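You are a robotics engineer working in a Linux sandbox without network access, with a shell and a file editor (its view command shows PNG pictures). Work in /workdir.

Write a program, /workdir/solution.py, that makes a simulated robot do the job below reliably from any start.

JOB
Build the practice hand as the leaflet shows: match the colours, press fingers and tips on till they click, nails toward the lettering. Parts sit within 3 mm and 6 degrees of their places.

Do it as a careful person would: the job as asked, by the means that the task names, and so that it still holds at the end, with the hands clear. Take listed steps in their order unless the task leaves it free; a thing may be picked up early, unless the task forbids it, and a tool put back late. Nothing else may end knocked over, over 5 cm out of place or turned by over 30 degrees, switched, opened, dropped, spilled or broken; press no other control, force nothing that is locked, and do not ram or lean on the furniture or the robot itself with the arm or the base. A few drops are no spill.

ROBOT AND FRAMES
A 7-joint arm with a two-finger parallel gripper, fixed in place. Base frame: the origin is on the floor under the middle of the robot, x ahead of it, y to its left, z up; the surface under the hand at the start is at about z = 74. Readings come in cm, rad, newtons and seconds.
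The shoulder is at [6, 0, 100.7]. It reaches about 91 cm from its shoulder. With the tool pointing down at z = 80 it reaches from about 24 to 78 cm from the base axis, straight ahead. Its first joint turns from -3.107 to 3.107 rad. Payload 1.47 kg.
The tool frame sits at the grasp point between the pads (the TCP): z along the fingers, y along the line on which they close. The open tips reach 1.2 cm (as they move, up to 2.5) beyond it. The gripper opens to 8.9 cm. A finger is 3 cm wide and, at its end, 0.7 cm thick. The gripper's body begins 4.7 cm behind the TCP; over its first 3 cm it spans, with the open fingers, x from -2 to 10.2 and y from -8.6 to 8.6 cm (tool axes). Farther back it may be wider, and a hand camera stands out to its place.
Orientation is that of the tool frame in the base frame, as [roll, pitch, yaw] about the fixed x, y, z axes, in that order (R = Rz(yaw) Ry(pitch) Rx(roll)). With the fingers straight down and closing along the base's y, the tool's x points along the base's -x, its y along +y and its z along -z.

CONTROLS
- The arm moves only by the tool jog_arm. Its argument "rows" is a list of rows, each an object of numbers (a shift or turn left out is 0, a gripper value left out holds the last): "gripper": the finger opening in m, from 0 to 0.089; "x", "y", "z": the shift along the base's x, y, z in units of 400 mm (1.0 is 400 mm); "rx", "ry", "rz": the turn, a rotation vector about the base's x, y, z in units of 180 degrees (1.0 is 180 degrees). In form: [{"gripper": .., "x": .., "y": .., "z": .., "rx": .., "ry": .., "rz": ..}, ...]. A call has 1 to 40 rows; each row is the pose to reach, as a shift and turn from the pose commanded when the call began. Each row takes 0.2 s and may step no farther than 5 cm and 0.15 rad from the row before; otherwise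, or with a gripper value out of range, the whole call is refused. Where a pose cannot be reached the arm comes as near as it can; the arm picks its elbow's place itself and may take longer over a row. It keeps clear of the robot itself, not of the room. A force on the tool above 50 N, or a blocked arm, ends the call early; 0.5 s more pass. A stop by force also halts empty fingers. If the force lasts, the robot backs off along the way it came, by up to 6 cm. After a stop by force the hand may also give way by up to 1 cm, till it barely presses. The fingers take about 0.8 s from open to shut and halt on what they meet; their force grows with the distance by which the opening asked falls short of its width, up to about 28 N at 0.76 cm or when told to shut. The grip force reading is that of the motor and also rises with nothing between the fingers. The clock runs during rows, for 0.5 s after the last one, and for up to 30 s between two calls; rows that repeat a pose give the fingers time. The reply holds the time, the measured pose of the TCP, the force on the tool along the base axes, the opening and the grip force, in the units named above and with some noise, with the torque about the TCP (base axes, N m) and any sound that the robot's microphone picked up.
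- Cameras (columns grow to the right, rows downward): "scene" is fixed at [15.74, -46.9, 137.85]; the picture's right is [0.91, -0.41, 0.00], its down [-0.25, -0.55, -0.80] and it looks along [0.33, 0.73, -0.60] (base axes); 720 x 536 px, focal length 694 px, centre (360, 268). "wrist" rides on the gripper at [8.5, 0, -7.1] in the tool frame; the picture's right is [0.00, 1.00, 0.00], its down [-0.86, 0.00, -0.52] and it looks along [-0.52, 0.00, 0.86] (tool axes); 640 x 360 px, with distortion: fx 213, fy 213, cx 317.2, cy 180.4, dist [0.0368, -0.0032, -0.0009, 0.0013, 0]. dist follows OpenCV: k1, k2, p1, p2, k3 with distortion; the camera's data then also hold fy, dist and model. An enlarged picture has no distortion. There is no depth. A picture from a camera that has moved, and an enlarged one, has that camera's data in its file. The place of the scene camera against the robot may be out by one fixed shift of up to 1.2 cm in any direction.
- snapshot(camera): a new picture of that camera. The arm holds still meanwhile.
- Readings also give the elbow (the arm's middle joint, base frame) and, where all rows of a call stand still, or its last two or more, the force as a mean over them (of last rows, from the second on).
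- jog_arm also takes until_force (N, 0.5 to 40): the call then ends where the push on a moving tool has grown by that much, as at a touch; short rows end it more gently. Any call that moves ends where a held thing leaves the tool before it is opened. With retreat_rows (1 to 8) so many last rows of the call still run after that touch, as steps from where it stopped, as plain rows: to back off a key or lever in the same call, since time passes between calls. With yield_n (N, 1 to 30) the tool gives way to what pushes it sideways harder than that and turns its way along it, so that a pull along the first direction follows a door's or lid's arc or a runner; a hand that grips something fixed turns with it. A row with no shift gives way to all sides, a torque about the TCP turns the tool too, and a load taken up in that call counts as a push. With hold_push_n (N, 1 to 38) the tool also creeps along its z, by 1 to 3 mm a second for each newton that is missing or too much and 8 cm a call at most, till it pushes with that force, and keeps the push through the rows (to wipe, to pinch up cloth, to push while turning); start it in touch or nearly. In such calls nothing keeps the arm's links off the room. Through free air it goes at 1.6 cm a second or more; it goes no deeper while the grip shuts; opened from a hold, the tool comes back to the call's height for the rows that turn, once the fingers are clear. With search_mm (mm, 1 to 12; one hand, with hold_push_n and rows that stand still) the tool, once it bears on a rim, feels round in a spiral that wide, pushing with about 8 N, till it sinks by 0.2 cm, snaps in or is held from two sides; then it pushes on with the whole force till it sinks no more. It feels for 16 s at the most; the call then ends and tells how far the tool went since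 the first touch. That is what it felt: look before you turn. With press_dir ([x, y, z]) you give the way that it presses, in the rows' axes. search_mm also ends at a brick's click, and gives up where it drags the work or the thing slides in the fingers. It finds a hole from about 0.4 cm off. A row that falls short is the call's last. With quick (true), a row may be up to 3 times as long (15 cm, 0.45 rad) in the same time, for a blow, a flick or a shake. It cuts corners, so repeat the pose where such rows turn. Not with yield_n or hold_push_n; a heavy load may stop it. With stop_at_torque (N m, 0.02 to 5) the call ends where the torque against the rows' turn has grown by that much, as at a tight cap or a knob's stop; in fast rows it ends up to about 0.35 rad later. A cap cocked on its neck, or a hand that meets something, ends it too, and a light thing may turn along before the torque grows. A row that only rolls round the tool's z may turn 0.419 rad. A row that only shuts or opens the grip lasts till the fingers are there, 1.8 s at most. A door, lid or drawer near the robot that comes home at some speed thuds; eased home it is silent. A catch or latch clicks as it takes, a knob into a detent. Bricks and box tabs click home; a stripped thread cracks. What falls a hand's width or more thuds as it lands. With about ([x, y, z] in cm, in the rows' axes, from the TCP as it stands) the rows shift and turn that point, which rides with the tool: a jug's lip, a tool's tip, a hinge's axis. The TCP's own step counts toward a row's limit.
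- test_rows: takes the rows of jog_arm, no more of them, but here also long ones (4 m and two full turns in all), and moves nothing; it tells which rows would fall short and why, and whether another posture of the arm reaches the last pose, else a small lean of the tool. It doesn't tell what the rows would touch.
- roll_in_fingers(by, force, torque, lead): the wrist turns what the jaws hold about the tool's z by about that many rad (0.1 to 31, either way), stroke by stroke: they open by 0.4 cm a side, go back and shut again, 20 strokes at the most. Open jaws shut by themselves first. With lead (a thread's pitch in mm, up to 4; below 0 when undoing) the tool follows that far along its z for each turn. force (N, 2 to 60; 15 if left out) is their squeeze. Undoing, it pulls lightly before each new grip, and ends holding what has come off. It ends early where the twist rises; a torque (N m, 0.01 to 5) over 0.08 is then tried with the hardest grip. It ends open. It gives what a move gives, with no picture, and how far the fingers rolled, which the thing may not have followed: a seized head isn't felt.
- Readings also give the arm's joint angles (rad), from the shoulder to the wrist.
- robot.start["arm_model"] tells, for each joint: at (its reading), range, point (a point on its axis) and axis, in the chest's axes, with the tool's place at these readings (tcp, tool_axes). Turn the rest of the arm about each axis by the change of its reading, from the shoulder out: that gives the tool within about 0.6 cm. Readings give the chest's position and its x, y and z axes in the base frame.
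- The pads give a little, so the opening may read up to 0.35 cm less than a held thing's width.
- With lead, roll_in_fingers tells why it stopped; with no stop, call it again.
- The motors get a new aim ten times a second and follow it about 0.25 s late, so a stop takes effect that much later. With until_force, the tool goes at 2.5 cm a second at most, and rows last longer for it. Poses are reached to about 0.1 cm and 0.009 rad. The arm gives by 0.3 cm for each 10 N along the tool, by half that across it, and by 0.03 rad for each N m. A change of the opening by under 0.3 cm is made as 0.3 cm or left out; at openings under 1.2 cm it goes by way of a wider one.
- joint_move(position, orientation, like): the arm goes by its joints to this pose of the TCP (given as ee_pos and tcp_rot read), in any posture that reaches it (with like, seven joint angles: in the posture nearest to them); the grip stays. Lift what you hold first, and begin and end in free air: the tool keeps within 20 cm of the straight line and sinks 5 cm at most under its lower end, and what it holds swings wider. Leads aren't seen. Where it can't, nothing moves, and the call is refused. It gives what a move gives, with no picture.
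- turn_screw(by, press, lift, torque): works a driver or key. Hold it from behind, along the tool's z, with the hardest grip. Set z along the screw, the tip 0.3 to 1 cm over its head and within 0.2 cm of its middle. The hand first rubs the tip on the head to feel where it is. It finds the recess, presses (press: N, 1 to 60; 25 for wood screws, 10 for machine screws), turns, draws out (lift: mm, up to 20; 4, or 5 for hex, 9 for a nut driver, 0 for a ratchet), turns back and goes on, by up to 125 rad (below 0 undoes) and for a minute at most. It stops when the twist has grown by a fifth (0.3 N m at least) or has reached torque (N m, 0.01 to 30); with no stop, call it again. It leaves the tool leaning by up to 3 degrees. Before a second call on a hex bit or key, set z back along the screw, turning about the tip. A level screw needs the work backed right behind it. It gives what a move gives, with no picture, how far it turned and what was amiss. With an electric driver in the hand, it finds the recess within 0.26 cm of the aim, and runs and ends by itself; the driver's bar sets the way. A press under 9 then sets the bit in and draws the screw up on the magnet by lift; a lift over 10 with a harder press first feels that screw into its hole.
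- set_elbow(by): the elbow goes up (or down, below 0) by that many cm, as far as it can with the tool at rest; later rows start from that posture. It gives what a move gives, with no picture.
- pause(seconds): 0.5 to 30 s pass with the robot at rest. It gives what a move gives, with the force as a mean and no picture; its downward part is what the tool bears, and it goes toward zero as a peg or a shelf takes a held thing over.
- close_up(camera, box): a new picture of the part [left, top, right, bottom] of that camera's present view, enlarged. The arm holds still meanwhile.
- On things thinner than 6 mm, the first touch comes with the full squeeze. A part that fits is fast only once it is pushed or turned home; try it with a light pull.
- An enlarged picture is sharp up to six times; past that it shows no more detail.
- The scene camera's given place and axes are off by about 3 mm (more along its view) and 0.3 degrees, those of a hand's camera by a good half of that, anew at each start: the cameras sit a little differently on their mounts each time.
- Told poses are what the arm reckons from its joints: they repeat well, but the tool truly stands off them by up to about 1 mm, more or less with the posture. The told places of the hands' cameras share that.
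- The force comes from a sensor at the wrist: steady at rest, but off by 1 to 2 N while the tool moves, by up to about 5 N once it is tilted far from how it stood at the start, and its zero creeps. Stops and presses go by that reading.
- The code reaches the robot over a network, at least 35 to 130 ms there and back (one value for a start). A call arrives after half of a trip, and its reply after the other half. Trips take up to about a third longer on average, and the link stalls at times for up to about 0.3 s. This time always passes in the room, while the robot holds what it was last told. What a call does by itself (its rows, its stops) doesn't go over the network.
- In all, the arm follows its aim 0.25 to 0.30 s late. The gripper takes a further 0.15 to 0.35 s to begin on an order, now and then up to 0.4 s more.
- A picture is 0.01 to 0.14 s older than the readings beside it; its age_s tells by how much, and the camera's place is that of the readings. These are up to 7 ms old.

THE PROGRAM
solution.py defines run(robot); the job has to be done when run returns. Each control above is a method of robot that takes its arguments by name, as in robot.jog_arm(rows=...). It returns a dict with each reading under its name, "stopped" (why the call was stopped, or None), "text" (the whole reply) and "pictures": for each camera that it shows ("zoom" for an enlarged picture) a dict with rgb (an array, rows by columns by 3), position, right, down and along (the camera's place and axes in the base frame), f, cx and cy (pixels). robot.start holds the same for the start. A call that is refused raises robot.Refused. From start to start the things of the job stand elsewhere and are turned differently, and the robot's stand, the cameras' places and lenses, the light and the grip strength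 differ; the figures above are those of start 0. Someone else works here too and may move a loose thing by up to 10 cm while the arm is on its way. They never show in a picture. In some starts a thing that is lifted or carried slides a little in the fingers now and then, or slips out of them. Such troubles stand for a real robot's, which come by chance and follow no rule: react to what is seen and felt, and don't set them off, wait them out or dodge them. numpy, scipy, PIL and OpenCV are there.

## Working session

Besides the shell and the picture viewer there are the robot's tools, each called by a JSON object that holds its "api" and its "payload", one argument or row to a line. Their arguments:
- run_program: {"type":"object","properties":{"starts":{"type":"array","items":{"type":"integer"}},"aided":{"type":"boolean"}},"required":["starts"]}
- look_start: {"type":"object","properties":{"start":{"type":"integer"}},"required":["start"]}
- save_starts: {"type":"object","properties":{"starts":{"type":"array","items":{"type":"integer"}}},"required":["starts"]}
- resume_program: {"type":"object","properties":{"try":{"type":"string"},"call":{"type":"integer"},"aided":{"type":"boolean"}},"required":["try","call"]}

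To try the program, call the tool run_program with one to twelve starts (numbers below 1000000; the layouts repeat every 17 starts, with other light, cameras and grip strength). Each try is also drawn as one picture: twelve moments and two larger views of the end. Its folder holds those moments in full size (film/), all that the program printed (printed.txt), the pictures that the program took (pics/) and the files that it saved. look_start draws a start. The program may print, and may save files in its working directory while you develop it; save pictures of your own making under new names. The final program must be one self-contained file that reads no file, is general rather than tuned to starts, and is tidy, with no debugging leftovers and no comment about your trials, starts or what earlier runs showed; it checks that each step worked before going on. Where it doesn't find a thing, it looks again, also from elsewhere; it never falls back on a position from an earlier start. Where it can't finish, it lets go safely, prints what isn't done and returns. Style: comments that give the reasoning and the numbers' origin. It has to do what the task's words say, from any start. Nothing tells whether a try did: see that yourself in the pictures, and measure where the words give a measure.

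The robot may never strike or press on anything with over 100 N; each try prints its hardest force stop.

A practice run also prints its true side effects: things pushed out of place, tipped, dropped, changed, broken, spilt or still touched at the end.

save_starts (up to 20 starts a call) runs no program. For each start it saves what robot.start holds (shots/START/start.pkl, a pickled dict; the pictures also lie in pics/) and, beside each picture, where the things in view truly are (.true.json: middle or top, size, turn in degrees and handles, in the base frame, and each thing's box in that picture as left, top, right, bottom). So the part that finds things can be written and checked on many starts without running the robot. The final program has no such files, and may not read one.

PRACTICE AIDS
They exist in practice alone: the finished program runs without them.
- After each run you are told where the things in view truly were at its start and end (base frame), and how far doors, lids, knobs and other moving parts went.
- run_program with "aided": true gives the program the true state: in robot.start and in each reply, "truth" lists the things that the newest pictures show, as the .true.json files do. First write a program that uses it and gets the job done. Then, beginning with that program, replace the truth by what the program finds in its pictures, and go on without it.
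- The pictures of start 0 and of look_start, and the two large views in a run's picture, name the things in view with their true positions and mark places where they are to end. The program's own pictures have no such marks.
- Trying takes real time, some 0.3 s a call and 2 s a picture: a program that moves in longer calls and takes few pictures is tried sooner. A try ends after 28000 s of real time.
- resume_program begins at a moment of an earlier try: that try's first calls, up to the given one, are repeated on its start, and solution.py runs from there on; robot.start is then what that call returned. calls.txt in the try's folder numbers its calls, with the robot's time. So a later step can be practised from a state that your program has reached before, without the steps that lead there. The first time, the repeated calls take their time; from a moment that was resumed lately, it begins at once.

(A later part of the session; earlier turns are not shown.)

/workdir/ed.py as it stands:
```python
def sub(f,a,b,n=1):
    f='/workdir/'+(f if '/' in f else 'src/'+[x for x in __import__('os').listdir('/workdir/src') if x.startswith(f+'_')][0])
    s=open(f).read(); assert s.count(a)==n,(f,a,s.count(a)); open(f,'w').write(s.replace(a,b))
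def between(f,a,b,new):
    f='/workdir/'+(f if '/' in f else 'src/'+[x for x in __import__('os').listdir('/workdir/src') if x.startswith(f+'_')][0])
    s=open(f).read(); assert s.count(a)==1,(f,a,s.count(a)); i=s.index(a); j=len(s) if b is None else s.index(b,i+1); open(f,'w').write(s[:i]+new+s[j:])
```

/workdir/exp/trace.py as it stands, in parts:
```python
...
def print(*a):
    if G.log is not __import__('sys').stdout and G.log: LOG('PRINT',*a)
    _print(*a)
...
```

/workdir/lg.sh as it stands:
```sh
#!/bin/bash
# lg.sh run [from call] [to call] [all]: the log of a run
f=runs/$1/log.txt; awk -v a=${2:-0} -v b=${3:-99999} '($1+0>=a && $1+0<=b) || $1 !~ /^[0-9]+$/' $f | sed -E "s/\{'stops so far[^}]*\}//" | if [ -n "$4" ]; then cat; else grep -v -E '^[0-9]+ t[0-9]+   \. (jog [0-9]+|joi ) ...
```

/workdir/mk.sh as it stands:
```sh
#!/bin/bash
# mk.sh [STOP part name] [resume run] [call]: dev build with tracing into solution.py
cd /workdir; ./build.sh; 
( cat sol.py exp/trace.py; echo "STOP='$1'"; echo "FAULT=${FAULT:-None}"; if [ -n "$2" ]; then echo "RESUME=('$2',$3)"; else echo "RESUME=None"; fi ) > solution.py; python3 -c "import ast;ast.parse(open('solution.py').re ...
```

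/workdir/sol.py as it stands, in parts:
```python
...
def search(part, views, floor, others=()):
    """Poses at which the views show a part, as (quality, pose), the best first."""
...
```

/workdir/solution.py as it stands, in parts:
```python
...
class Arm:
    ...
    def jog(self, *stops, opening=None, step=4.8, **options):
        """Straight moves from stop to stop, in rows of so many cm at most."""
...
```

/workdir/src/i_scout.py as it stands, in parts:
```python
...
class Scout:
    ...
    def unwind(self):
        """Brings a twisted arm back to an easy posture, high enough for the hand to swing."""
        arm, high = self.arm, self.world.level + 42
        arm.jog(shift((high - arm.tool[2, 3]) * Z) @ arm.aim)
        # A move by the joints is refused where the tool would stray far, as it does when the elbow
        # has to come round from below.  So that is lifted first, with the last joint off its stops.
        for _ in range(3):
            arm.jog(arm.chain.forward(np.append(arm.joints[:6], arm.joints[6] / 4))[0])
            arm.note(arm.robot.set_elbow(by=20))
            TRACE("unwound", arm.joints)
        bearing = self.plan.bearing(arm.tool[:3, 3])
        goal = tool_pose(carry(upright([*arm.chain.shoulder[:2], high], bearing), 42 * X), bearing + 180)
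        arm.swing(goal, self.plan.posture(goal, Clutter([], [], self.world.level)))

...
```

```bash
cd /workdir; sed -i 's/        for _ in range(3):\n            arm.jog(arm.chain/XX/' src/i_scout.py; cat > /tmp/e.py <<'E'
from ed import *
sub('i','''        for _ in range(3):
            arm.jog(arm.chain.forward''','''        for _ in range(2):
            arm.jog(arm.chain.forward''')
E
./x /tmp/e.py; ./mk.sh ""; tail -3 solution.py
```

```text
STOP=''
FAULT=None
RESUME=None
```

{"api": "run_program", "payload": {
  "starts": [324,325,326,327,328,329,330,331,332,333,334,335],
  "aided": true
}}

```text
start 324: the program ran to its end; ended at 1097 s after 901 calls; force stops 0; side effects: none; picture: runs/047_start324/film.png
truly, at the start (base frame, cm): hand base middle [8.2, 61.0, 76.7], turned 159.0 degrees; wrist ring middle [-6.7, 71.1, 75.5], turned -23.0 degrees; plastic palm middle [-0.3, 77.1, 79.8], turned 138.0 degrees; plastic thumb middle [36.4, 37.0, 75.0], turned -64.0 degrees; red nailed fingertip middle [29.4, 42.1, 75.7], turned -114.0 degrees; orange pegged finger middle [22.6, 46.1, 75.7], turned 67.0 degrees; orange nailed fingertip middle [34.8, 51.0, 75.6], turned 64.0 degrees; green pegged finger middle [21.8, 57.1, 74.9], turned 114.0 degrees; green nailed fingertip middle [23.6, 40.1, 75.6], turned -78.0 degrees; blue pegged finger middle [36.0, 31.2, 74.9], turned 18.0 degrees; blue nailed fingertip middle [16.3, 41.5, 75.6], turned -23.0 degrees; purple pegged finger middle [43.8, 42.2, 74.8], turned -8.0 degrees; purple nailed fingertip middle [39.5, 39.6, 74.8], turned 148.0 degrees; parts board middle [28.3, 46.7, 74.8], turned -45.0 degrees
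truly, at the end (base frame, cm): hand base middle [8.2, 61.0, 76.7], turned 159.0 degrees; wrist ring middle [8.2, 61.0, 76.5], turned 159.0 degrees; plastic palm middle [9.4, 60.5, 82.2], turned 159.0 degrees; plastic thumb middle [13.9, 58.7, 84.5], turned 166.0 degrees; red nailed fingertip middle [14.0, 58.7, 86.8], turned 155.0 degrees; orange pegged finger middle [11.2, 59.8, 88.9], turned 108.0 degrees; orange nailed fingertip middle [11.3, 59.8, 92.2], turned 156.0 degrees; green pegged finger middle [9.2, 60.6, 89.5], turned 25.0 degrees; green nailed fingertip middle [9.2, 60.6, 93.4], turned 157.0 degrees; blue pegged finger middle [7.1, 61.4, 89.1], turned 33.0 degrees; blue nailed fingertip middle [7.2, 61.4, 92.7], turned 159.0 degrees; purple pegged finger middle [5.1, 62.2, 88.2], turned 82.0 degrees; purple nailed fingertip middle [5.1, 62.2, 90.8], turned 157.0 degrees; parts board middle [28.3, 46.7, 74.8], turned -45.0 degrees; practice hand leaflet middle [29.1, 82.1, 87.3], turned -41.0 degrees; parts board middle [-3.2, 78.1, 75.2], turned -45.0 degrees
The hand is built.

start 325: the program ran to its end; ended at 1120 s after 901 calls; force stops 0; side effects: none; picture: runs/047_start325/film.png
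truly, at the start (base frame, cm): hand base middle [49.6, 19.7, 76.7], turned -35.0 degrees; wrist ring middle [45.6, 51.0, 75.5], turned -29.0 degrees; plastic palm middle [50.1, 37.9, 79.8], turned 167.0 degrees; plastic thumb middle [47.3, 1.6, 75.8], turned -68.0 degrees; red nailed fingertip middle [40.8, 1.0, 76.6], turned -90.0 degrees; orange pegged finger middle [45.0, -17.2, 74.9], turned 73.0 degrees; orange nailed fingertip middle [51.9, -3.5, 75.6], turned -39.0 degrees; green pegged finger middle [40.4, 5.2, 75.7], turned -156.0 degrees; green nailed fingertip middle [37.3, -3.2, 75.6], turned -65.0 degrees; blue pegged finger middle [52.2, -7.6, 75.7], turned -62.0 degrees; blue nailed fingertip middle [52.0, 4.9, 75.6], turned -24.0 degrees; purple pegged finger middle [56.1, -14.3, 74.8], turned -53.0 degrees; purple nailed fingertip middle [45.6, -10.1, 75.5], turned -88.0 degrees; parts board middle [47.6, 42.4, 75.2], turned -91.0 degrees
truly, at the end (base frame, cm): hand base middle [49.7, 19.7, 76.7], turned -35.0 degrees; wrist ring middle [49.6, 19.7, 76.5], turned -35.0 degrees; plastic palm middle [48.5, 20.5, 82.2], turned -36.0 degrees; plastic thumb middle [44.6, 23.3, 84.5], turned -126.0 degrees; red nailed fingertip middle [44.6, 23.3, 86.9], turned -37.0 degrees; orange pegged finger middle [47.0, 21.6, 88.9], turned -174.0 degrees; orange nailed fingertip middle [46.9, 21.6, 92.3], turned -38.0 degrees; green pegged finger middle [48.7, 20.3, 89.5], turned 83.0 degrees; green nailed fingertip middle [48.7, 20.3, 93.4], turned -35.0 degrees; blue pegged finger middle [50.5, 19.0, 89.1], turned 33.0 degrees; blue nailed fingertip middle [50.5, 19.0, 92.7], turned -36.0 degrees; purple pegged finger middle [52.3, 17.7, 88.2], turned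 -44.0 degrees; purple nailed fingertip middle [52.3, 17.7, 90.8], turned -36.0 degrees; practice hand leaflet middle [75.5, 21.7, 87.3], turned -89.0 degrees; parts board middle [48.0, -2.0, 74.8], turned -90.0 degrees
The hand is built.

start 326: the program ran to its end; ended at 1202 s after 956 calls; force stops 0; side effects: none; picture: runs/047_start326/film.png
truly, at the start (base frame, cm): hand base middle [26.3, 53.0, 76.7], turned 127.0 degrees; wrist ring middle [24.4, 75.4, 75.5], turned 150.0 degrees; plastic palm middle [14.4, 82.9, 79.8], turned -66.0 degrees; plastic thumb middle [50.6, 25.5, 75.0], turned -29.0 degrees; red nailed fingertip middle [51.7, 46.9, 75.7], turned 16.0 degrees; orange pegged finger middle [45.3, 49.0, 75.7], turned -132.0 degrees; orange nailed fingertip middle [43.4, 45.6, 75.6], turned 45.0 degrees; green pegged finger middle [45.3, 55.7, 75.7], turned 13.0 degrees; green nailed fingertip middle [56.1, 33.4, 74.8], turned 92.0 degrees; blue pegged finger middle [60.6, 35.5, 74.9], turned 50.0 degrees; blue nailed fingertip middle [34.3, 37.0, 75.6], turned -68.0 degrees; purple pegged finger middle [59.8, 40.4, 74.8], turned -23.0 degrees; purple nailed fingertip middle [45.2, 42.2, 75.5], turned -1.0 degrees; parts board middle [46.0, 43.1, 74.8], turned -45.0 degrees
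truly, at the end (base frame, cm): hand base middle [26.3, 53.0, 76.7], turned 127.0 degrees; wrist ring middle [26.3, 53.0, 76.5], turned -54.0 degrees; plastic palm middle [27.1, 51.9, 82.2], turned 128.0 degrees; plastic thumb middle [30.1, 48.1, 84.5], turned 22.0 degrees; red nailed fingertip middle [30.1, 48.1, 86.8], turned 126.0 degrees; orange pegged finger middle [28.3, 50.4, 88.9], turned 132.0 degrees; orange nailed fingertip middle [28.4, 50.4, 92.2], turned 125.0 degrees; green pegged finger middle [27.0, 52.1, 89.5], turned 113.0 degrees; green nailed fingertip middle [27.0, 52.1, 93.4], turned 126.0 degrees; blue pegged finger middle [25.6, 53.9, 89.1], turned 9.0 degrees; blue nailed fingertip middle [25.7, 53.9, 92.7], turned 125.0 degrees; purple pegged finger middle [24.3, 55.6, 88.2], turned -7.0 degrees; purple nailed fingertip middle [24.3, 55.6, 90.8], turned 127.0 degrees; practice hand leaflet middle [53.4, 71.7, 87.3], turned -48.0 degrees; parts board middle [45.9, 43.1, 74.8], turned -45.0 degrees; parts board middle [14.5, 74.6, 75.2], turned -45.0 degrees
Trying again: the ring has slipped from the jaws
The hand is built.

start 327: the program ran to its end; ended at 1050 s after 892 calls; force stops 0; side effects: none; picture: runs/047_start327/film.png
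truly, at the start (base frame, cm): hand base middle [19.5, 57.7, 76.7], turned -62.0 degrees; wrist ring middle [-0.1, 59.4, 75.3], turned 166.0 degrees; plastic palm middle [4.8, 81.5, 79.8], turned -68.0 degrees; plastic thumb middle [46.1, 28.4, 75.0], turned 59.0 degrees; red nailed fingertip middle [47.1, 34.6, 75.0], turned 109.0 degrees; orange pegged finger middle [42.7, 33.9, 75.7], turned 139.0 degrees; orange nailed fingertip middle [41.8, 25.6, 74.8], turned -42.0 degrees; green pegged finger middle [15.6, 30.6, 74.9], turned -158.0 degrees; green nailed fingertip middle [31.2, 32.1, 75.6], turned 75.0 degrees; blue pegged finger middle [35.9, 38.1, 75.7], turned 59.0 degrees; blue nailed fingertip middle [20.4, 31.7, 74.9], turned 160.0 degrees; purple pegged finger middle [40.7, 36.0, 75.6], turned 57.0 degrees; purple nailed fingertip middle [47.2, 32.5, 74.8], turned 158.0 degrees; parts board middle [35.7, 39.1, 74.8], turned -42.0 degrees; practice hand leaflet middle [41.0, 72.3, 87.3], turned -53.0 degrees; parts board middle [4.2, 70.5, 75.2], turned -45.0 degrees
truly, at the end (base frame, cm): hand base middle [19.5, 57.7, 76.7], turned -62.0 degrees; wrist ring middle [19.5, 57.7, 76.5], turned 118.0 degrees; plastic palm middle [18.8, 59.0, 82.2], turned -62.0 degrees; plastic thumb middle [16.6, 63.2, 84.5], turned 21.0 degrees; red nailed fingertip middle [16.5, 63.2, 86.9], turned -63.0 degrees; orange pegged finger middle [17.9, 60.7, 88.9], turned 82.0 degrees; orange nailed fingertip middle [17.9, 60.6, 92.2], turned -61.0 degrees; green pegged finger middle [19.0, 58.7, 89.5], turned 166.0 degrees; green nailed fingertip middle [18.9, 58.7, 93.4], turned -60.0 degrees; blue pegged finger middle [20.0, 56.8, 89.1], turned 39.0 degrees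; blue nailed fingertip middle [20.0, 56.8, 92.7], turned -60.0 degrees; purple pegged finger middle [21.0, 54.8, 88.2], turned -38.0 degrees; purple nailed fingertip middle [21.0, 54.8, 90.8], turned -62.0 degrees; practice hand leaflet middle [41.0, 72.3, 87.3], turned -53.0 degrees; parts board middle [4.2, 70.5, 75.2], turned -45.0 degrees
The hand is built.

start 328: the program ran to its end; ended at 1003 s after 837 calls; force stops 0; side effects: none; picture: runs/047_start328/film.png
truly, at the start (base frame, cm): hand base middle [30.1, 60.8, 76.7], turned 49.0 degrees; wrist ring middle [10.4, 65.4, 75.5], turned 15.0 degrees; plastic palm middle [8.5, 77.6, 79.8], turned -135.0 degrees; plastic thumb middle [48.2, 51.0, 75.8], turned -131.0 degrees; red nailed fingertip middle [53.2, 33.5, 74.9], turned 73.0 degrees; orange pegged finger middle [45.1, 39.4, 75.7], turned -97.0 degrees; orange nailed fingertip middle [42.6, 30.8, 75.6], turned -110.0 degrees; green pegged finger middle [45.7, 57.6, 75.5], turned 70.0 degrees; green nailed fingertip middle [58.6, 36.4, 74.8], turned -130.0 degrees; blue pegged finger middle [47.4, 26.5, 74.9], turned -121.0 degrees; blue nailed fingertip middle [40.1, 52.2, 74.9], turned -123.0 degrees; purple pegged finger middle [48.2, 45.6, 75.6], turned -89.0 degrees; purple nailed fingertip middle [52.3, 28.0, 74.7], turned 91.0 degrees; parts board middle [46.0, 43.1, 74.8], turned -45.0 degrees
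truly, at the end (base frame, cm): hand base middle [30.2, 60.8, 76.7], turned 49.0 degrees; wrist ring middle [30.1, 60.7, 76.5], turned 50.0 degrees; plastic palm middle [29.3, 59.7, 82.2], turned 49.0 degrees; plastic thumb middle [26.1, 56.0, 84.5], turned -175.0 degrees; red nailed fingertip middle [26.1, 56.0, 86.9], turned 48.0 degrees; orange pegged finger middle [28.0, 58.2, 88.9], turned -146.0 degrees; orange nailed fingertip middle [28.0, 58.2, 92.2], turned 49.0 degrees; green pegged finger middle [29.4, 59.9, 89.5], turned -18.0 degrees; green nailed fingertip middle [29.5, 59.8, 93.4], turned 49.0 degrees; blue pegged finger middle [30.9, 61.5, 89.1], turned 67.0 degrees; blue nailed fingertip middle [30.9, 61.5, 92.7], turned 50.0 degrees; purple pegged finger middle [32.3, 63.2, 88.2], turned 3.0 degrees; purple nailed fingertip middle [32.3, 63.2, 90.8], turned 48.0 degrees; parts board middle [15.5, 72.4, 75.2], turned -44.0 degrees; practice hand leaflet middle [51.9, 77.2, 87.3], turned -52.0 degrees; parts board middle [46.0, 43.1, 74.8], turned -45.0 degrees
Trying again: the red finger has slipped from the jaws
The hand is built.

start 329: the program ran to its end; ended at 1145 s after 927 calls; force stops 0; side effects: none; picture: runs/047_start329/film.png
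truly, at the start (base frame, cm): hand base middle [22.0, 59.6, 76.7], turned 39.0 degrees; wrist ring middle [9.1, 72.1, 75.5], turned 74.0 degrees; plastic palm middle [17.3, 77.3, 79.8], turned 168.0 degrees; plastic thumb middle [42.8, 44.4, 75.8], turned -112.0 degrees; red nailed fingertip middle [50.0, 38.0, 75.0], turned 1.0 degrees; orange pegged finger middle [32.6, 42.2, 75.7], turned -2.0 degrees; orange nailed fingertip middle [34.1, 34.4, 75.6], turned -19.0 degrees; green pegged finger middle [25.3, 42.0, 75.7], turned -77.0 degrees; green nailed fingertip middle [38.8, 45.5, 75.6], turned -144.0 degrees; blue pegged finger middle [45.9, 32.5, 74.9], turned 35.0 degrees; blue nailed fingertip middle [30.6, 50.1, 74.9], turned -121.0 degrees; purple pegged finger middle [54.2, 38.9, 74.8], turned -133.0 degrees; purple nailed fingertip middle [53.0, 34.5, 74.8], turned 15.0 degrees; parts board middle [38.9, 43.1, 74.8], turned -45.0 degrees
truly, at the end (base frame, cm): hand base middle [22.0, 59.6, 76.7], turned 39.0 degrees; wrist ring middle [21.9, 59.5, 76.5], turned 39.0 degrees; plastic palm middle [20.9, 58.7, 82.2], turned 39.0 degrees; plastic thumb middle [17.1, 55.7, 84.5], turned -91.0 degrees; red nailed fingertip middle [17.1, 55.6, 86.8], turned 38.0 degrees; orange pegged finger middle [19.4, 57.5, 88.9], turned -66.0 degrees; orange nailed fingertip middle [19.4, 57.5, 92.2], turned 40.0 degrees; green pegged finger middle [21.1, 58.9, 89.5], turned -123.0 degrees; green nailed fingertip middle [21.1, 58.8, 93.4], turned 40.0 degrees; blue pegged finger middle [22.8, 60.3, 89.1], turned -31.0 degrees; blue nailed fingertip middle [22.8, 60.2, 92.7], turned 38.0 degrees; purple pegged finger middle [24.5, 61.6, 88.2], turned 137.0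 degrees; purple nailed fingertip middle [24.5, 61.6, 90.8], turned 39.0 degrees; parts board middle [8.9, 75.7, 75.2], turned -41.0 degrees; practice hand leaflet middle [46.0, 75.5, 87.3], turned -41.0 degrees; parts board middle [38.9, 43.1, 74.8], turned -45.0 degrees
The hand is built.

start 330: the program ran to its end; ended at 1317 s after 1143 calls; force stops 0; side effects: none; picture: runs/047_start330/film.png
truly, at the start (base frame, cm): hand base middle [18.9, 54.6, 76.7], turned -130.0 degrees; wrist ring middle [2.0, 65.0, 75.5], turned 128.0 degrees; plastic palm middle [13.2, 70.3, 79.8], turned -67.0 degrees; plastic thumb middle [52.1, 33.7, 75.0], turned 59.0 degrees; red nailed fingertip middle [47.5, 30.2, 74.9], turned 93.0 degrees; orange pegged finger middle [29.8, 36.2, 75.7], turned -39.0 degrees; orange nailed fingertip middle [31.3, 28.7, 75.6], turned 80.0 degrees; green pegged finger middle [21.7, 42.7, 75.3], turned -105.0 degrees; green nailed fingertip middle [36.2, 22.4, 74.8], turned -48.0 degrees; blue pegged finger middle [40.9, 35.2, 75.7], turned -62.0 degrees; blue nailed fingertip middle [29.2, 41.9, 76.6], turned -45.0 degrees; purple pegged finger middle [36.1, 45.7, 75.6], turned 142.0 degrees; purple nailed fingertip middle [25.0, 35.5, 75.5], turned -134.0 degrees; parts board middle [35.4, 39.6, 74.8], turned -45.0 degrees
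truly, at the end (base frame, cm): hand base middle [18.9, 54.7, 76.7], turned -130.0 degrees; wrist ring middle [18.9, 54.7, 76.5], turned 50.0 degrees; plastic palm middle [19.8, 55.7, 82.2], turned -131.0 degrees; plastic thumb middle [23.0, 59.3, 84.5], turned 7.0 degrees; red nailed fingertip middle [22.9, 59.4, 86.9], turned -131.0 degrees; orange pegged finger middle [21.1, 57.1, 88.9], turned -70.0 degrees; orange nailed fingertip middle [21.1, 57.2, 92.2], turned -128.0 degrees; green pegged finger middle [19.7, 55.5, 89.5], turned -168.0 degrees; green nailed fingertip middle [19.6, 55.5, 93.4], turned -129.0 degrees; blue pegged finger middle [18.2, 53.8, 89.1], turned -53.0 degrees; blue nailed fingertip middle [18.2, 53.8, 92.7], turned -130.0 degrees; purple pegged finger middle [16.8, 52.1, 88.2], turned -32.0 degrees; purple nailed fingertip middle [16.8, 52.2, 90.8], turned -128.0 degrees; practice hand leaflet middle [38.9, 75.4, 87.3], turned -44.0 degrees; parts board middle [5.4, 70.8, 75.2], turned -52.0 degrees
Trying again: the palm has slid in the jaws
Trying again: the palm has slid in the jaws
Trying again: the red tip has moved
Trying again: the orange finger has slid in the jaws
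Trying again: the orange tip has slipped from the jaws
Trying again: the blue tip has slipped from the jaws
The hand is built.

start 331: the program ran to its end; ended at 1126 s after 881 calls; force stops 0; side effects: none; picture: runs/047_start331/film.png
truly, at the start (base frame, cm): hand base middle [20.3, 59.5, 76.7], turned -50.0 degrees; wrist ring middle [-4.1, 77.3, 75.3], turned -175.0 degrees; plastic palm middle [10.8, 72.1, 79.8], turned 17.0 degrees; plastic thumb middle [38.8, 40.9, 75.9], turned 113.0 degrees; red nailed fingertip middle [40.5, 33.2, 75.7], turned -147.0 degrees; orange pegged finger middle [52.1, 34.5, 74.9], turned 57.0 degrees; orange nailed fingertip middle [35.1, 45.3, 75.6], turned -147.0 degrees; green pegged finger middle [25.5, 43.5, 75.7], turned 76.0 degrees; green nailed fingertip middle [44.5, 25.5, 74.8], turned 8.0 degrees; blue pegged finger middle [43.0, 37.7, 75.7], turned 31.0 degrees; blue nailed fingertip middle [27.3, 31.4, 75.6], turned 45.0 degrees; purple pegged finger middle [47.3, 30.1, 74.8], turned -160.0 degrees; purple nailed fingertip middle [37.5, 37.4, 75.5], turned 82.0 degrees; parts board middle [35.4, 39.6, 74.8], turned -45.0 degrees
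truly, at the end (base frame, cm): hand base middle [20.3, 59.6, 76.7], turned -50.0 degrees; wrist ring middle [20.3, 59.6, 76.5], turned 130.0 degrees; plastic palm middle [19.5, 60.6, 82.2], turned -52.0 degrees; plastic thumb middle [16.5, 64.4, 84.5], turned -141.0 degrees; red nailed fingertip middle [16.5, 64.4, 86.8], turned -53.0 degrees; orange pegged finger middle [18.3, 62.2, 88.9], turned 52.0 degrees; orange nailed fingertip middle [18.3, 62.1, 92.2], turned -49.0 degrees; green pegged finger middle [19.7, 60.4, 89.5], turned -42.0 degrees; green nailed fingertip middle [19.6, 60.4, 93.4], turned -50.0 degrees; blue pegged finger middle [21.0, 58.7, 89.1], turned -89.0 degrees; blue nailed fingertip middle [21.0, 58.6, 92.7], turned -51.0 degrees; purple pegged finger middle [22.3, 56.9, 88.2], turned -32.0 degrees; purple nailed fingertip middle [22.3, 56.9, 90.8], turned -52.0 degrees; practice hand leaflet middle [34.8, 78.5, 87.3], turned -54.0 degrees; parts board middle [3.9, 71.1, 75.2], turned -45.0 degrees; parts board middle [35.4, 39.6, 74.8], turned -45.0 degrees
The hand is built.

start 332: the program ran to its end; ended at 1147 s after 906 calls; force stops 0; side effects: none; picture: runs/047_start332/film.png
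truly, at the start (base frame, cm): hand base middle [10.4, 55.2, 76.7], turned -26.0 degrees; wrist ring middle [-6.2, 73.3, 75.5], turned 51.0 degrees; plastic palm middle [11.3, 73.3, 79.8], turned 125.0 degrees; plastic thumb middle [48.2, 36.8, 75.0], turned 143.0 degrees; red nailed fingertip middle [25.1, 37.7, 75.7], turned -51.0 degrees; orange pegged finger middle [45.9, 39.6, 74.9], turned -22.0 degrees; orange nailed fingertip middle [39.2, 32.5, 74.8], turned 174.0 degrees; green pegged finger middle [27.8, 47.7, 75.7], turned 86.0 degrees; green nailed fingertip middle [38.7, 38.7, 75.6], turned 74.0 degrees; blue pegged finger middle [37.0, 27.4, 74.9], turned 44.0 degrees; blue nailed fingertip middle [14.6, 35.4, 74.8], turned 73.0 degrees; purple pegged finger middle [42.3, 32.4, 74.8], turned -110.0 degrees; purple nailed fingertip middle [33.4, 43.6, 75.5], turned 104.0 degrees
truly, at the end (base frame, cm): hand base middle [10.4, 55.2, 76.7], turned -26.0 degrees; wrist ring middle [10.4, 55.3, 76.5], turned 154.0 degrees; plastic palm middle [9.2, 55.8, 82.2], turned -27.0 degrees; plastic thumb middle [4.8, 58.0, 84.5], turned 48.0 degrees; red nailed fingertip middle [4.8, 58.0, 86.8], turned -27.0 degrees; orange pegged finger middle [7.4, 56.7, 88.9], turned -17.0 degrees; orange nailed fingertip middle [7.4, 56.6, 92.2], turned -26.0 degrees; green pegged finger middle [9.4, 55.7, 89.5], turned -21.0 degrees; green nailed fingertip middle [9.4, 55.7, 93.4], turned -27.0 degrees; blue pegged finger middle [11.4, 54.7, 89.1], turned -77.0 degrees; blue nailed fingertip middle [11.3, 54.7, 92.7], turned -27.0 degrees; purple pegged finger middle [13.3, 53.7, 88.2], turned 62.0 degrees; purple nailed fingertip middle [13.3, 53.7, 90.8], turned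 -28.0 degrees; parts board middle [0.4, 74.6, 75.2], turned -45.0 degrees; parts board middle [31.8, 43.1, 74.8], turned -45.0 degrees; practice hand leaflet middle [40.1, 74.3, 87.3], turned -42.0 degrees
Trying again: the palm has slid in the jaws
Trying again: the palm has slid in the jaws
The hand is built.

start 333: the program ran to its end; ended at 1184 s after 979 calls; force stops 0; side effects: none; picture: runs/047_start333/film.png
truly, at the start (base frame, cm): hand base middle [49.0, 26.0, 76.7], turned -17.0 degrees; wrist ring middle [41.5, 40.4, 75.5], turned 145.0 degrees; plastic palm middle [44.3, 53.2, 79.8], turned 87.0 degrees; plastic thumb middle [45.0, -0.8, 75.8], turned -57.0 degrees; red nailed fingertip middle [57.0, -10.9, 74.9], turned 12.0 degrees; orange pegged finger middle [50.6, 2.4, 75.9], turned 96.0 degrees; orange nailed fingertip middle [44.7, -8.1, 74.9], turned -120.0 degrees; green pegged finger middle [45.6, 14.3, 74.9], turned -86.0 degrees; green nailed fingertip middle [51.3, -9.7, 74.8], turned 147.0 degrees; blue pegged finger middle [53.1, -5.7, 75.7], turned -107.0 degrees; blue nailed fingertip middle [35.9, 6.7, 75.6], turned -17.0 degrees; purple pegged finger middle [55.9, 0.2, 75.6], turned -128.0 degrees; purple nailed fingertip middle [37.2, -2.2, 75.5], turned 138.0 degrees; parts board middle [48.0, 3.0, 74.8], turned -90.0 degrees; practice hand leaflet middle [75.6, 33.0, 87.3], turned -99.0 degrees; parts board middle [44.4, 46.9, 75.2], turned -93.0 degrees
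truly, at the end (base frame, cm): hand base middle [49.0, 26.0, 76.7], turned -17.0 degrees; wrist ring middle [48.9, 26.1, 76.5], turned 163.0 degrees; plastic palm middle [47.7, 26.4, 82.2], turned -17.0 degrees; plastic thumb middle [43.1, 27.8, 84.5], turned -71.0 degrees; red nailed fingertip middle [43.1, 27.8, 86.9], turned -16.0 degrees; orange pegged finger middle [45.9, 27.0, 88.9], turned -148.0 degrees; orange nailed fingertip middle [45.9, 27.0, 92.3], turned -16.0 degrees; green pegged finger middle [48.0, 26.4, 89.5], turned 51.0 degrees; green nailed fingertip middle [48.0, 26.3, 93.4], turned -16.0 degrees; blue pegged finger middle [50.1, 25.7, 89.1], turned 60.0 degrees; blue nailed fingertip middle [50.1, 25.7, 92.7], turned -17.0 degrees; purple pegged finger middle [52.2, 25.1, 88.2], turned -24.0 degrees; purple nailed fingertip middle [52.2, 25.1, 90.8], turned -16.0 degrees; practice hand leaflet middle [75.6, 33.0, 87.3], turned -99.0 degrees; parts board middle [48.0, 3.0, 74.8], turned -90.0 degrees
Trying again: the jaws missed the red tip
The hand is built.

start 334: the program ran to its end; ended at 1254 s after 1032 calls; force stops 0; side effects: none; picture: runs/047_start334/film.png
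truly, at the start (base frame, cm): hand base middle [48.7, 22.3, 76.7], turned 166.0 degrees; wrist ring middle [39.2, 39.3, 75.3], turned -35.0 degrees; plastic palm middle [49.5, 49.9, 79.8], turned 157.0 degrees; plastic thumb middle [43.7, -3.8, 75.8], turned -105.0 degrees; red nailed fingertip middle [57.7, -17.4, 74.9], turned -62.0 degrees; orange pegged finger middle [50.9, -2.1, 75.7], turned 98.0 degrees; orange nailed fingertip middle [47.1, -13.8, 74.8], turned -97.0 degrees; green pegged finger middle [59.5, 5.6, 75.7], turned -28.0 degrees; green nailed fingertip middle [55.2, -14.2, 74.9], turned 169.0 degrees; blue pegged finger middle [56.7, -11.5, 75.7], turned 1.0 degrees; blue nailed fingertip middle [33.6, 4.5, 74.9], turned -88.0 degrees; purple pegged finger middle [47.3, -3.9, 75.7], turned 173.0 degrees; purple nailed fingertip middle [42.9, -17.5, 74.8], turned -149.0 degrees; parts board middle [50.3, 42.1, 75.2], turned -91.0 degrees; practice hand leaflet middle [75.6, 16.3, 87.3], turned -93.0 degrees; parts board middle [48.0, -2.0, 74.8], turned -90.0 degrees
truly, at the end (base frame, cm): hand base middle [48.7, 22.3, 76.7], turned 166.0 degrees; wrist ring middle [48.7, 22.4, 76.5], turned 166.0 degrees; plastic palm middle [50.0, 22.0, 82.2], turned 164.0 degrees; plastic thumb middle [54.7, 20.6, 84.5], turned 111.0 degrees; red nailed fingertip middle [54.7, 20.7, 86.8], turned 165.0 degrees; orange pegged finger middle [51.9, 21.4, 88.9], turned -104.0 degrees; orange nailed fingertip middle [51.9, 21.5, 92.2], turned 166.0 degrees; green pegged finger middle [49.8, 22.0, 89.5], turned -162.0 degrees; green nailed fingertip middle [49.8, 22.1, 93.4], turned 163.0 degrees; blue pegged finger middle [47.7, 22.7, 89.1], turned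 -147.0 degrees; blue nailed fingertip middle [47.7, 22.7, 92.7], turned 164.0 degrees; purple pegged finger middle [45.5, 23.2, 88.3], turned 104.0 degrees; purple nailed fingertip middle [45.5, 23.3, 91.0], turned 164.0 degrees; parts board middle [50.3, 42.1, 75.2], turned -91.0 degrees; practice hand leaflet middle [75.6, 16.3, 87.3], turned -93.0 degrees; parts board middle [48.0, -2.0, 74.8], turned -90.0 degrees
Trying again: the hand touched something over the purple tip
Trying again: the hand touched something over the purple tip
Trying again: the hand touched something over the purple tip
Trying again: the hand touched something over the purple tip
Trying again: the hand touched something over the purple tip
Trying again: the hand touched something over the purple tip
The hand is built.

start 335: the program ran to its end; ended at 1019 s after 855 calls; force stops 0; side effects: none; picture: runs/047_start335/film.png
truly, at the start (base frame, cm): hand base middle [13.8, 55.1, 76.7], turned 83.0 degrees; wrist ring middle [-0.9, 61.3, 75.5], turned -55.0 degrees; plastic palm middle [-0.6, 75.4, 79.8], turned -35.0 degrees; plastic thumb middle [37.9, 37.9, 75.8], turned 168.0 degrees; red nailed fingertip middle [24.6, 40.1, 76.6], turned -45.0 degrees; orange pegged finger middle [38.2, 25.4, 74.9], turned -88.0 degrees; orange nailed fingertip middle [34.5, 51.6, 75.6], turned -47.0 degrees; green pegged finger middle [27.7, 31.6, 75.7], turned 65.0 degrees; green nailed fingertip middle [42.9, 34.4, 74.8], turned 25.0 degrees; blue pegged finger middle [44.5, 40.8, 75.5], turned 24.0 degrees; blue nailed fingertip middle [34.2, 59.6, 74.9], turned 93.0 degrees; purple pegged finger middle [50.0, 40.0, 74.8], turned -176.0 degrees; purple nailed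 fingertip middle [40.3, 31.9, 74.7], turned 34.0 degrees; parts board middle [31.8, 43.1, 74.8], turned -45.0 degrees
truly, at the end (base frame, cm): hand base middle [13.8, 55.1, 76.7], turned 83.0 degrees; wrist ring middle [13.8, 55.1, 76.5], turned -97.0 degrees; plastic palm middle [13.7, 53.7, 82.2], turned 83.0 degrees; plastic thumb middle [13.1, 48.9, 84.5], turned -17.0 degrees; red nailed fingertip middle [13.2, 48.9, 86.9], turned 81.0 degrees; orange pegged finger middle [13.5, 51.8, 88.9], turned -9.0 degrees; orange nailed fingertip middle [13.5, 51.8, 92.2], turned 83.0 degrees; green pegged finger middle [13.7, 53.9, 89.5], turned 42.0 degrees; green nailed fingertip middle [13.8, 53.9, 93.4], turned 83.0 degrees; blue pegged finger middle [14.0, 56.1, 89.1], turned -9.0 degrees; blue nailed fingertip middle [14.0, 56.1, 92.7], turned 82.0 degrees; purple pegged finger middle [14.2, 58.3, 88.2], turned 13.0 degrees; purple nailed fingertip middle [14.3, 58.3, 90.9], turned 83.0 degrees; parts board middle [31.8, 43.1, 74.8], turned -45.0 degrees; practice hand leaflet middle [37.2, 76.5, 87.3], turned -45.0 degrees; parts board middle [0.4, 72.9, 75.2], turned -50.0 degrees
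The hand is built.
```

```bash
cd /workdir; grep -n -E "PRINT|grasp purple|pushed|eased|seated purple" runs/047_start334/log.txt | awk -F: '$2+0>560' | cut -c1-170 | tail -60
```

```text
772:573 t713 pushed 14 [-0.03 0.13 0.08] 0
774:574 t714 pushed 20 [-0.06 0.15 0.05] 0
776:575 t716 pushed 26 [-0.19 0.20 -0.24] 0
778:576 t718 pushed 32 [-0.25 0.25 -0.33] 0
780:577 t720 pushed 38 [-0.23 0.18 -0.40] 1
782:578 t722 eased [-0.59 -0.13 -0.22] 1
788:583 t726 seated purple finger [0.01 0.01 -0.01] [-0.1 0.1 0.1] T(0) d[-0.02 -0.02 -0.16] tilt 0/0 yaw 167/115
905:677 t856 pushed 12 [0.22 0.03 0.54]
907:678 t858 pushed 14 [0.39 0.06 0.43] 0
909:679 t860 pushed 20 [0.53 0.07 0.33] 0
911:680 t861 pushed 26 [0.65 0.08 -0.18] 1
913:681 t864 eased [0.18 -0.04 -0.10] 1
994:746 t940 pushed 12 [0.10 0.06 0.71]
996:747 t942 pushed 14 [0.14 0.07 0.56] 0
998:748 t943 pushed 20 [0.25 0.09 0.46] 0
1000:749 t945 pushed 26 [0.40 0.10 0.38] 0
1002:750 t947 pushed 32 [0.44 0.00 -0.23] 1
1004:751 t949 eased [-0.08 -0.14 -0.18] 1
1082:815 t1024 pushed 14 [0.10 0.12 0.44] 0
1084:816 t1026 pushed 20 [0.08 0.09 -0.01] 1
1086:817 t1028 eased [-0.15 -0.10 0.01] 1
1103:834 t1044 grasp purple tip stand merit -0.94 lean 26 camz -0.45 w 1.73 open 2.93 q [-0.4 0.2 -0.0 2.6 -1.5 0.3 -1.1]
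1109:838 t1048 grasp purple tip stand merit -0.89 lean 26 camz -0.43 w 1.73 open 2.93 q [-0.4 0.2 -0.0 2.6 -1.4 0.3 -1.1]
1145:866 t1085 grasp purple tip fit merit -0.50 lean 0 camz 0.00 w 1.73 open 2.93 q [-0.3 0.2 -0.1 2.4 0.1 0.5 1.7]
1151:870 t1089 grasp purple tip fit merit -0.49 lean 0 camz 0.00 w 1.73 open 2.93 q [-0.3 0.2 -0.1 2.4 0.1 0.5 1.6]
1169:885 t1111 pushed 14 [0.18 0.18 0.44] 0
1171:886 t1113 pushed 20 [0.23 0.21 0.40] 0
1173:887 t1114 pushed 26 [0.24 0.12 -0.16] 1
1175:888 t1117 eased [-0.20 -0.07 -0.08] 1
1181:893 t1121 seated purple tip [0.06 -0.16 0.00] [0.1 0.1 0.1] T(0) d[-0.05 0.08 -0.16] tilt 0/1 yaw 167/-161
1200:908 t1130 seated purple tip [-0.02 -0.11 0.09] [0.1 -0.2 29.9] T(0) d[-0.00 0.02 -0.08] tilt 0/1 yaw -164/-161
1203:910 t1130 seated purple tip [-0.03 -0.05 -0.01] [-0.2 -0.3 30.4] T(0) d[-0.00 -0.06 -0.17] tilt 0/1 yaw -163/-161
1210:915 t1140 PRINT Trying again: the hand touched something over the purple tip
1214:918 t1142 seated purple tip [0.03 -0.15 -0.00] [0.6 0.1 30.3] T(0) d[-0.15 -0.02 -0.16] tilt 1/2 yaw -163/-162
1221:923 t1149 PRINT Trying again: the hand touched something over the purple tip
1225:926 t1150 seated purple tip [-0.05 -0.20 -0.01] [0.4 0.0 30.8] T(0) d[-0.16 0.00 -0.17] tilt 0/1 yaw -163/-158
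1232:931 t1156 PRINT Trying again: the hand touched something over the purple tip
1236:934 t1157 seated purple tip [0.05 -0.21 -0.00] [0.0 -0.0 31.7] T(0) d[-0.16 0.02 -0.17] tilt 0/1 yaw -162/-158
1243:939 t1165 PRINT Trying again: the hand touched something over the purple tip
1247:942 t1166 seated purple tip [-0.10 -0.23 -0.01] [0.5 -0.1 32.2] T(0) d[-0.21 -0.08 -0.27] tilt 0/2 yaw -161/-158
1254:947 t1173 PRINT Trying again: the hand touched something over the purple tip
1258:950 t1174 seated purple tip [0.01 -0.14 -0.00] [-0.0 -0.0 32.8] T(0) d[-0.13 -0.05 -0.17] tilt 0/1 yaw -161/-158
1265:955 t1180 PRINT Trying again: the hand touched something over the purple tip
1269:958 t1181 seated purple tip [0.02 -0.17 -0.00] [-0.0 -0.0 33.4] T(0) d[-0.03 -0.02 -0.17] tilt 0/1 yaw -160/-158
1279:966 t1193 eased [0.04 0.10 -0.00] 1
1285:971 t1197 seated purple tip [0.09 -0.16 -0.00] [-0.4 0.3 0.4] T(0) d[-0.09 -0.02 -0.16] tilt 0/1 yaw 167/168
1304:986 t1206 seated purple tip [-0.02 -0.15 0.07] [-1.1 0.6 1.8] T(0) d[0.00 -0.08 -0.09] tilt 1/1 yaw 168/168
1317:996 t1219 eased [-0.01 -0.17 0.02] 1
1341:1016 t1234 seated purple tip [-0.06 -0.21 0.10] [-1.2 0.6 3.6] T(0) d[0.05 -0.04 -0.06] tilt 1/1 yaw 170/169
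1344:1018 t1234 seated purple tip [-0.08 -0.07 -0.00] [-0.7 0.1 3.1] T(0) d[0.05 -0.16 -0.16] tilt 1/1 yaw 170/169
1354:1026 t1248 eased [0.08 0.07 0.00] 1
1360:1031 t1251 seated purple tip [-0.06 -0.16 0.00] [0.1 -0.2 -0.5] T(0) d[0.08 -0.05 -0.16] tilt 0/1 yaw 166/164
1362:1032 t1254 PRINT The hand is built.
```

```bash
cd /workdir; ./lg.sh 047_start334 856 970 | grep -v -E "cfm|== step" | cut -c1-175 | head -70
```

```text
856 t1076   . jog 9  [37.47 25.08 97.24] F [-0.4 -0.5 1.1] o 2.67 0.10   
856 t1076  travelled 19 [0.7 -0.3 -0.0 2.3 -0.1 1.1 1.0] [-1.2 -0.3 1.1 -0.0 0.5 0.1 -0.4]
857 t1078   . pau  {'seconds': 0.5} [37.48 25.10 97.23] F [-0.4 -0.6 1.0] o 2.67 0.00   
859 t1078 confirm purple finger q 1.00 v1 moved [0.07 -0.02 0.01] 0.0 T(0) d[-0.04 -0.04 -0.15] tilt 0/0 yaw 167/111
860 t1079   . set  {'by': 4.952080561916148} [37.56 25.10 97.24] F [-0.4 -0.7 1.3] o 2.67 0.00   {'out of reach, approached as far as the arm can': 'row 1'}
860 t1079 elbow 2.95 [-0.36 -0.05 0.33 -0.00 0.13 0.01 -0.10]
861 t1082   . jog 8  [47.03 7.99 92.34] F [-0.5 -0.7 0.9] o 2.67 0.10   
862 t1084   . jog 8  [46.89 -12.45 86.73] F [-0.5 -0.3 1.1] o 2.67 0.00   
862 t1084  travelled 16 [-0.1 0.1 -0.1 2.3 -0.3 0.9 2.1] [-0.4 0.0 0.4 -0.0 -0.0 0.0 0.0]
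863 t1085   . pau  {'seconds': 0.5} [46.89 -12.41 86.76] F [-0.5 -0.4 1.0] o 2.67 0.00   
866 t1085 confirm purple tip q 0.91 v1 moved [-0.10 0.04 0.00] 4.7 T(0) d[-0.01 -0.01 0.03] tilt 0/0 yaw 55/59
866 t1085 grasp purple tip fit merit -0.50 lean 0 camz 0.00 w 1.73 open 2.93 q [-0.3 0.2 -0.1 2.4 0.1 0.5 1.7]
867 t1087   . jog 1  [46.89 -12.41 86.75] F [-0.5 -0.5 0.9] o 3.00 0.00   
868 t1088   . jog 3  [43.72 -17.78 81.85] F [-0.2 -0.4 0.9] o 3.00 0.00   
869 t1089   . pau  {'seconds': 0.5} [43.71 -17.80 81.85] F [-0.4 -0.5 1.0] o 3.00 0.10   
870 t1089 confirm purple tip q 0.77 v1 moved [-0.00 0.00 -0.01] 2.7 T(0) d[-0.01 -0.01 0.02] tilt 0/0 yaw 58/59
870 t1089 grasp purple tip fit merit -0.49 lean 0 camz 0.00 w 1.73 open 2.93 q [-0.3 0.2 -0.1 2.4 0.1 0.5 1.6]
871 t1090   . jog 1  [43.61 -17.73 81.71] F [-0.6 -0.5 1.0] o 3.00 0.10   
872 t1093   . jog 11 {'until_force': 4.0} [43.57 -17.74 76.81] F [-0.5 -0.6 1.3] o 3.00 0.10   
873 t1095   . jog 1  [43.62 -17.77 76.77] F [-0.4 -0.5 0.9] o 1.68 28.20   
874 t1096   . jog 2  [43.60 -17.74 78.80] F [-0.3 -0.5 0.8] o 1.68 28.40   
875 t1097   . pau  {'seconds': 0.5} [43.60 -17.73 78.76] F [-0.5 -0.5 0.9] o 1.68 27.90   
876 t1097 held purple tip q 0.97 slid [0.00 -0.00 0.02] turned [0.5 -0.9 -1.4] T(0) d[0.06 0.04 -0.01] tilt 1/0 yaw 59/59
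877 t1100   . jog 10  [44.54 6.97 82.48] F [-0.8 -0.1 1.0] o 1.68 27.50   
878 t1102   . jog 9  [45.20 23.19 98.39] F [-0.6 -0.4 1.1] o 1.68 27.70   
878 t1102  travelled 19 [0.6 -0.1 -0.0 2.1 -0.0 1.1 0.8] [-0.7 -0.0 0.7 -0.0 0.1 0.0 -0.0]
879 t1104   . pau  {'seconds': 0.5} [45.22 23.13 98.35] F [-0.4 -0.6 1.1] o 1.68 28.60   
880 t1104 held purple tip q 0.99 slid [-0.01 0.01 0.01] turned [0.6 -0.3 0.7] T(0) d[-0.02 -0.06 -0.03] tilt 1/1 yaw 166/166
882 t1107   . jog 11 {'until_force': 5.0} [45.17 23.20 93.15] F [-0.5 -0.8 1.0] o 1.68 27.80   
883 t1108   . pau  {'seconds': 0.5} [45.18 23.19 93.17] F [-0.5 -0.7 0.9] o 1.68 28.00   
884 t1110   . jog 7 {'until_force': 5.0} [45.28 23.28 92.53] F [-0.7 -0.7 1.0] o 1.68 27.60  stopped in row 6: FORCE 
884 t1110 slid [0.07 0.07 0.71]
885 t1111   . jog 5 {'hold_push_n': 14, 'yield_n': 2} [45.37 23.39 92.26] F [-2.5 -1.2 13.9] o 1.68 28.00 [-0.01 -0.02 -0.01]  
885 t1111 pushed 14 [0.18 0.18 0.44] 0
886 t1113   . jog 5 {'hold_push_n': 20, 'yield_n': 2} [45.41 23.41 92.22] F [-3.4 -0.9 20.7] o 1.68 27.40 [0.03 -0.02 -0.01]  
886 t1113 pushed 20 [0.23 0.21 0.40] 0
887 t1114   . jog 5 {'hold_push_n': 26, 'yield_n': 2} [45.41 23.33 91.65] F [-3.9 -2.9 24.2] o 1.68 27.70 [-0.08 -0.05 -0.02]  {'heard': 'snap'}
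887 t1114 pushed 26 [0.24 0.12 -0.16] 1
888 t1117   . jog 8 {'hold_push_n': 3, 'yield_n': 2} [44.99 23.12 91.74] F [1.1 -0.5 3.4] o 1.68 27.70 [0.05 -0.19 -0.01]  
888 t1117 eased [-0.20 -0.07 -0.08] 1
889 t1118   . jog 1  [44.96 23.11 91.64] F [-0.3 -0.7 1.2] o 2.77 0.00   
890 t1119   . jog 4  [44.94 23.13 98.71] F [-0.4 -0.5 1.1] o 2.77 0.10   
891 t1121   . pau  {'seconds': 0.5} [44.96 23.15 98.68] F [-0.4 -0.6 1.1] o 2.77 0.00   
893 t1121 confirm purple tip q 0.83 v1 moved [-0.02 0.17 0.00] 0.2 T(0) d[-0.05 0.08 -0.16] tilt 0/1 yaw 167/-161
893 t1121 seated purple tip [0.06 -0.16 0.00] [0.1 0.1 0.1] T(0) d[-0.05 0.08 -0.16] tilt 0/1 yaw 167/-161
893 t1121 ==== build None 1 cpu 87
894 t1123   . jog 9  [51.96 24.33 103.59] F [-0.5 -0.6 1.0] o 2.77 0.00   
894 t1123  travelled 9 [0.5 0.3 0.0 1.4 -0.1 1.6 -0.3] [-0.5 0.1 0.7 -0.0 -0.2 0.0 0.1]
895 t1124   . pau  {'seconds': 0.5} [51.95 24.32 103.62] F [-0.5 -0.5 1.0] o 2.77 0.00   
901 t1126   . set  {'by': 2.643761472330425} [51.95 24.32 103.61] F [-0.4 -0.6 0.9] o 2.77 0.10   {'out of reach, approached as far as the arm can': 'row 1'}
901 t1126 elbow 0.64 [-0.38 0.07 0.51 -0.01 -0.17 0.03 0.12]
902 t1129   . jog 9  [48.96 25.00 103.71] F [-0.4 -0.6 1.2] o 2.77 0.10   
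902 t1129  travelled 9 [0.5 0.1 0.1 1.7 -0.2 1.4 -1.2] [-0.7 0.0 0.8 -0.0 -0.1 0.0 0.1]
903 t1130   . pau  {'seconds': 0.5} [48.97 25.04 103.72] F [-0.3 -0.5 1.1] o 2.77 0.00   
908 t1130 confirm red tip q 0.84 v2 moved [0.13 -0.09 0.05] 0.7 T(0) d[-0.02 -0.04 0.06] tilt 0/0 yaw 167/167
908 t1130 seated red tip [-0.08 0.05 0.06] [-0.3 0.1 0.5] T(0) d[-0.02 -0.04 0.06] tilt 0/0 yaw 167/167
908 t1130 confirm orange tip q 0.99 v2 moved [-0.01 0.00 0.04] 3.3 T(0) d[-0.02 -0.01 0.04] tilt 1/0 yaw 164/164
908 t1130 seated orange tip [0.02 -0.03 0.03] [-0.7 -0.1 -3.0] T(0) d[-0.02 -0.01 0.04] tilt 1/0 yaw 164/164
908 t1130 confirm green tip q 0.97 v2 moved [0.02 -0.02 0.04] 1.2 T(0) d[-0.04 0.02 0.04] tilt 1/0 yaw 165/165
908 t1130 seated green tip [-0.03 0.00 0.04] [-0.5 -0.1 -1.1] T(0) d[-0.04 0.02 0.04] tilt 1/0 yaw 165/165
908 t1130 confirm blue tip q 0.98 v2 moved [0.04 0.08 0.04] 0.6 T(0) d[0.04 -0.03 0.05] tilt 0/0 yaw 166/166
908 t1130 seated blue tip [0.01 -0.07 0.05] [-0.4 -0.1 -0.2] T(0) d[0.04 -0.03 0.05] tilt 0/0 yaw 166/166
908 t1130 confirm purple tip q 0.93 v2 moved [0.04 -0.06 0.08] 29.7 T(0) d[-0.00 0.02 -0.08] tilt 0/1 yaw -164/-161
908 t1130 seated purple tip [-0.02 -0.11 0.09] [0.1 -0.2 29.9] T(0) d[-0.00 0.02 -0.08] tilt 0/1 yaw -164/-161
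910 t1130 confirm purple tip q 0.99 v1 moved [0.05 0.03 -0.01] 0.6 T(0) d[-0.00 -0.06 -0.17] tilt 0/1 yaw -163/-161
910 t1130 seated purple tip [-0.03 -0.05 -0.01] [-0.2 -0.3 30.4] T(0) d[-0.00 -0.06 -0.17] tilt 0/1 yaw -163/-161
911 t1132   . jog 2  [48.97 25.02 105.74] F [-0.4 -0.5 1.2] o 2.77 0.00   
912 t1133   . jog 1  [48.98 25.02 105.72] F [-0.6 -0.6 1.2] o 2.77 0.00   
913 t1137   . jog 13  [45.23 23.00 97.82] F [-0.4 -0.8 1.3] o 2.77 0.00   
913 t1137  travelled 13 [0.5 -0.1 -0.0 2.1 0.0 1.1 0.2] [-0.7 -0.0 0.7 0.0 0.1 0.0 -0.0]
```

```bash
cd /workdir; cat > /tmp/z.py <<'E'
import re,glob,collections,numpy as np
D=collections.defaultdict(list)
for f in sorted(glob.glob('/workdir/runs/04[1237]_*/log.txt')):
    last={}
    for l in open(f):
        m=re.search(r'seated (\w+ \w+) \[(\S+) (\S+) (\S+)\] .* T\(0\) d\[(\S+) (\S+) (\S+)\]',l)
        if m: last[m.group(1)]=float(m.group(4))-float(m.group(7))
    for k,v in last.items(): D[k].append((round(v,2),f.split('/')[-2][4:]))
for k,v in D.items():
    z=np.array([a for a,_ in v]); print(k,len(z),'mean %.2f'%z.mean(),'sorted top',sorted(v,reverse=True)[:4])
E
./x /tmp/z.py
```

```text
red finger 33 mean 0.07 sorted top [(0.13, 'start310'), (0.09, 'start327'), (0.09, 'start325'), (0.09, 'start324')]
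red tip 33 mean 0.05 sorted top [(0.14, 'start327'), (0.13, 'start335'), (0.13, 'start325'), (0.13, 'start316')]
orange finger 33 mean 0.08 sorted top [(0.19, 'start320'), (0.11, 'start310'), (0.09, 'start328'), (0.09, 'start327')]
green finger 33 mean 0.08 sorted top [(0.11, 'start310'), (0.1, 'start325'), (0.1, 'start320'), (0.1, 'start312')]
blue finger 33 mean 0.02 sorted top [(0.04, 'start325'), (0.04, 'start320'), (0.04, 'start312'), (0.04, 'start309')]
purple finger 33 mean 0.07 sorted top [(0.16, 'start330'), (0.16, 'start304'), (0.15, 'start334'), (0.14, 'start323')]
orange tip 33 mean 0.01 sorted top [(0.12, 'start325'), (0.07, 'start333'), (0.03, 'start310'), (0.03, 'start303')]
green tip 33 mean 0.01 sorted top [(0.12, 'start316'), (0.03, 'start325'), (0.03, 'start320'), (0.02, 'start331')]
blue tip 33 mean 0.00 sorted top [(0.03, 'start320'), (0.03, 'start312'), (0.02, 'start335'), (0.02, 'start325')]
purple tip 33 mean 0.00 sorted top [(0.18, 'start304'), (0.16, 'start334'), (0.16, 'start323'), (0.15, 'start310')]
```

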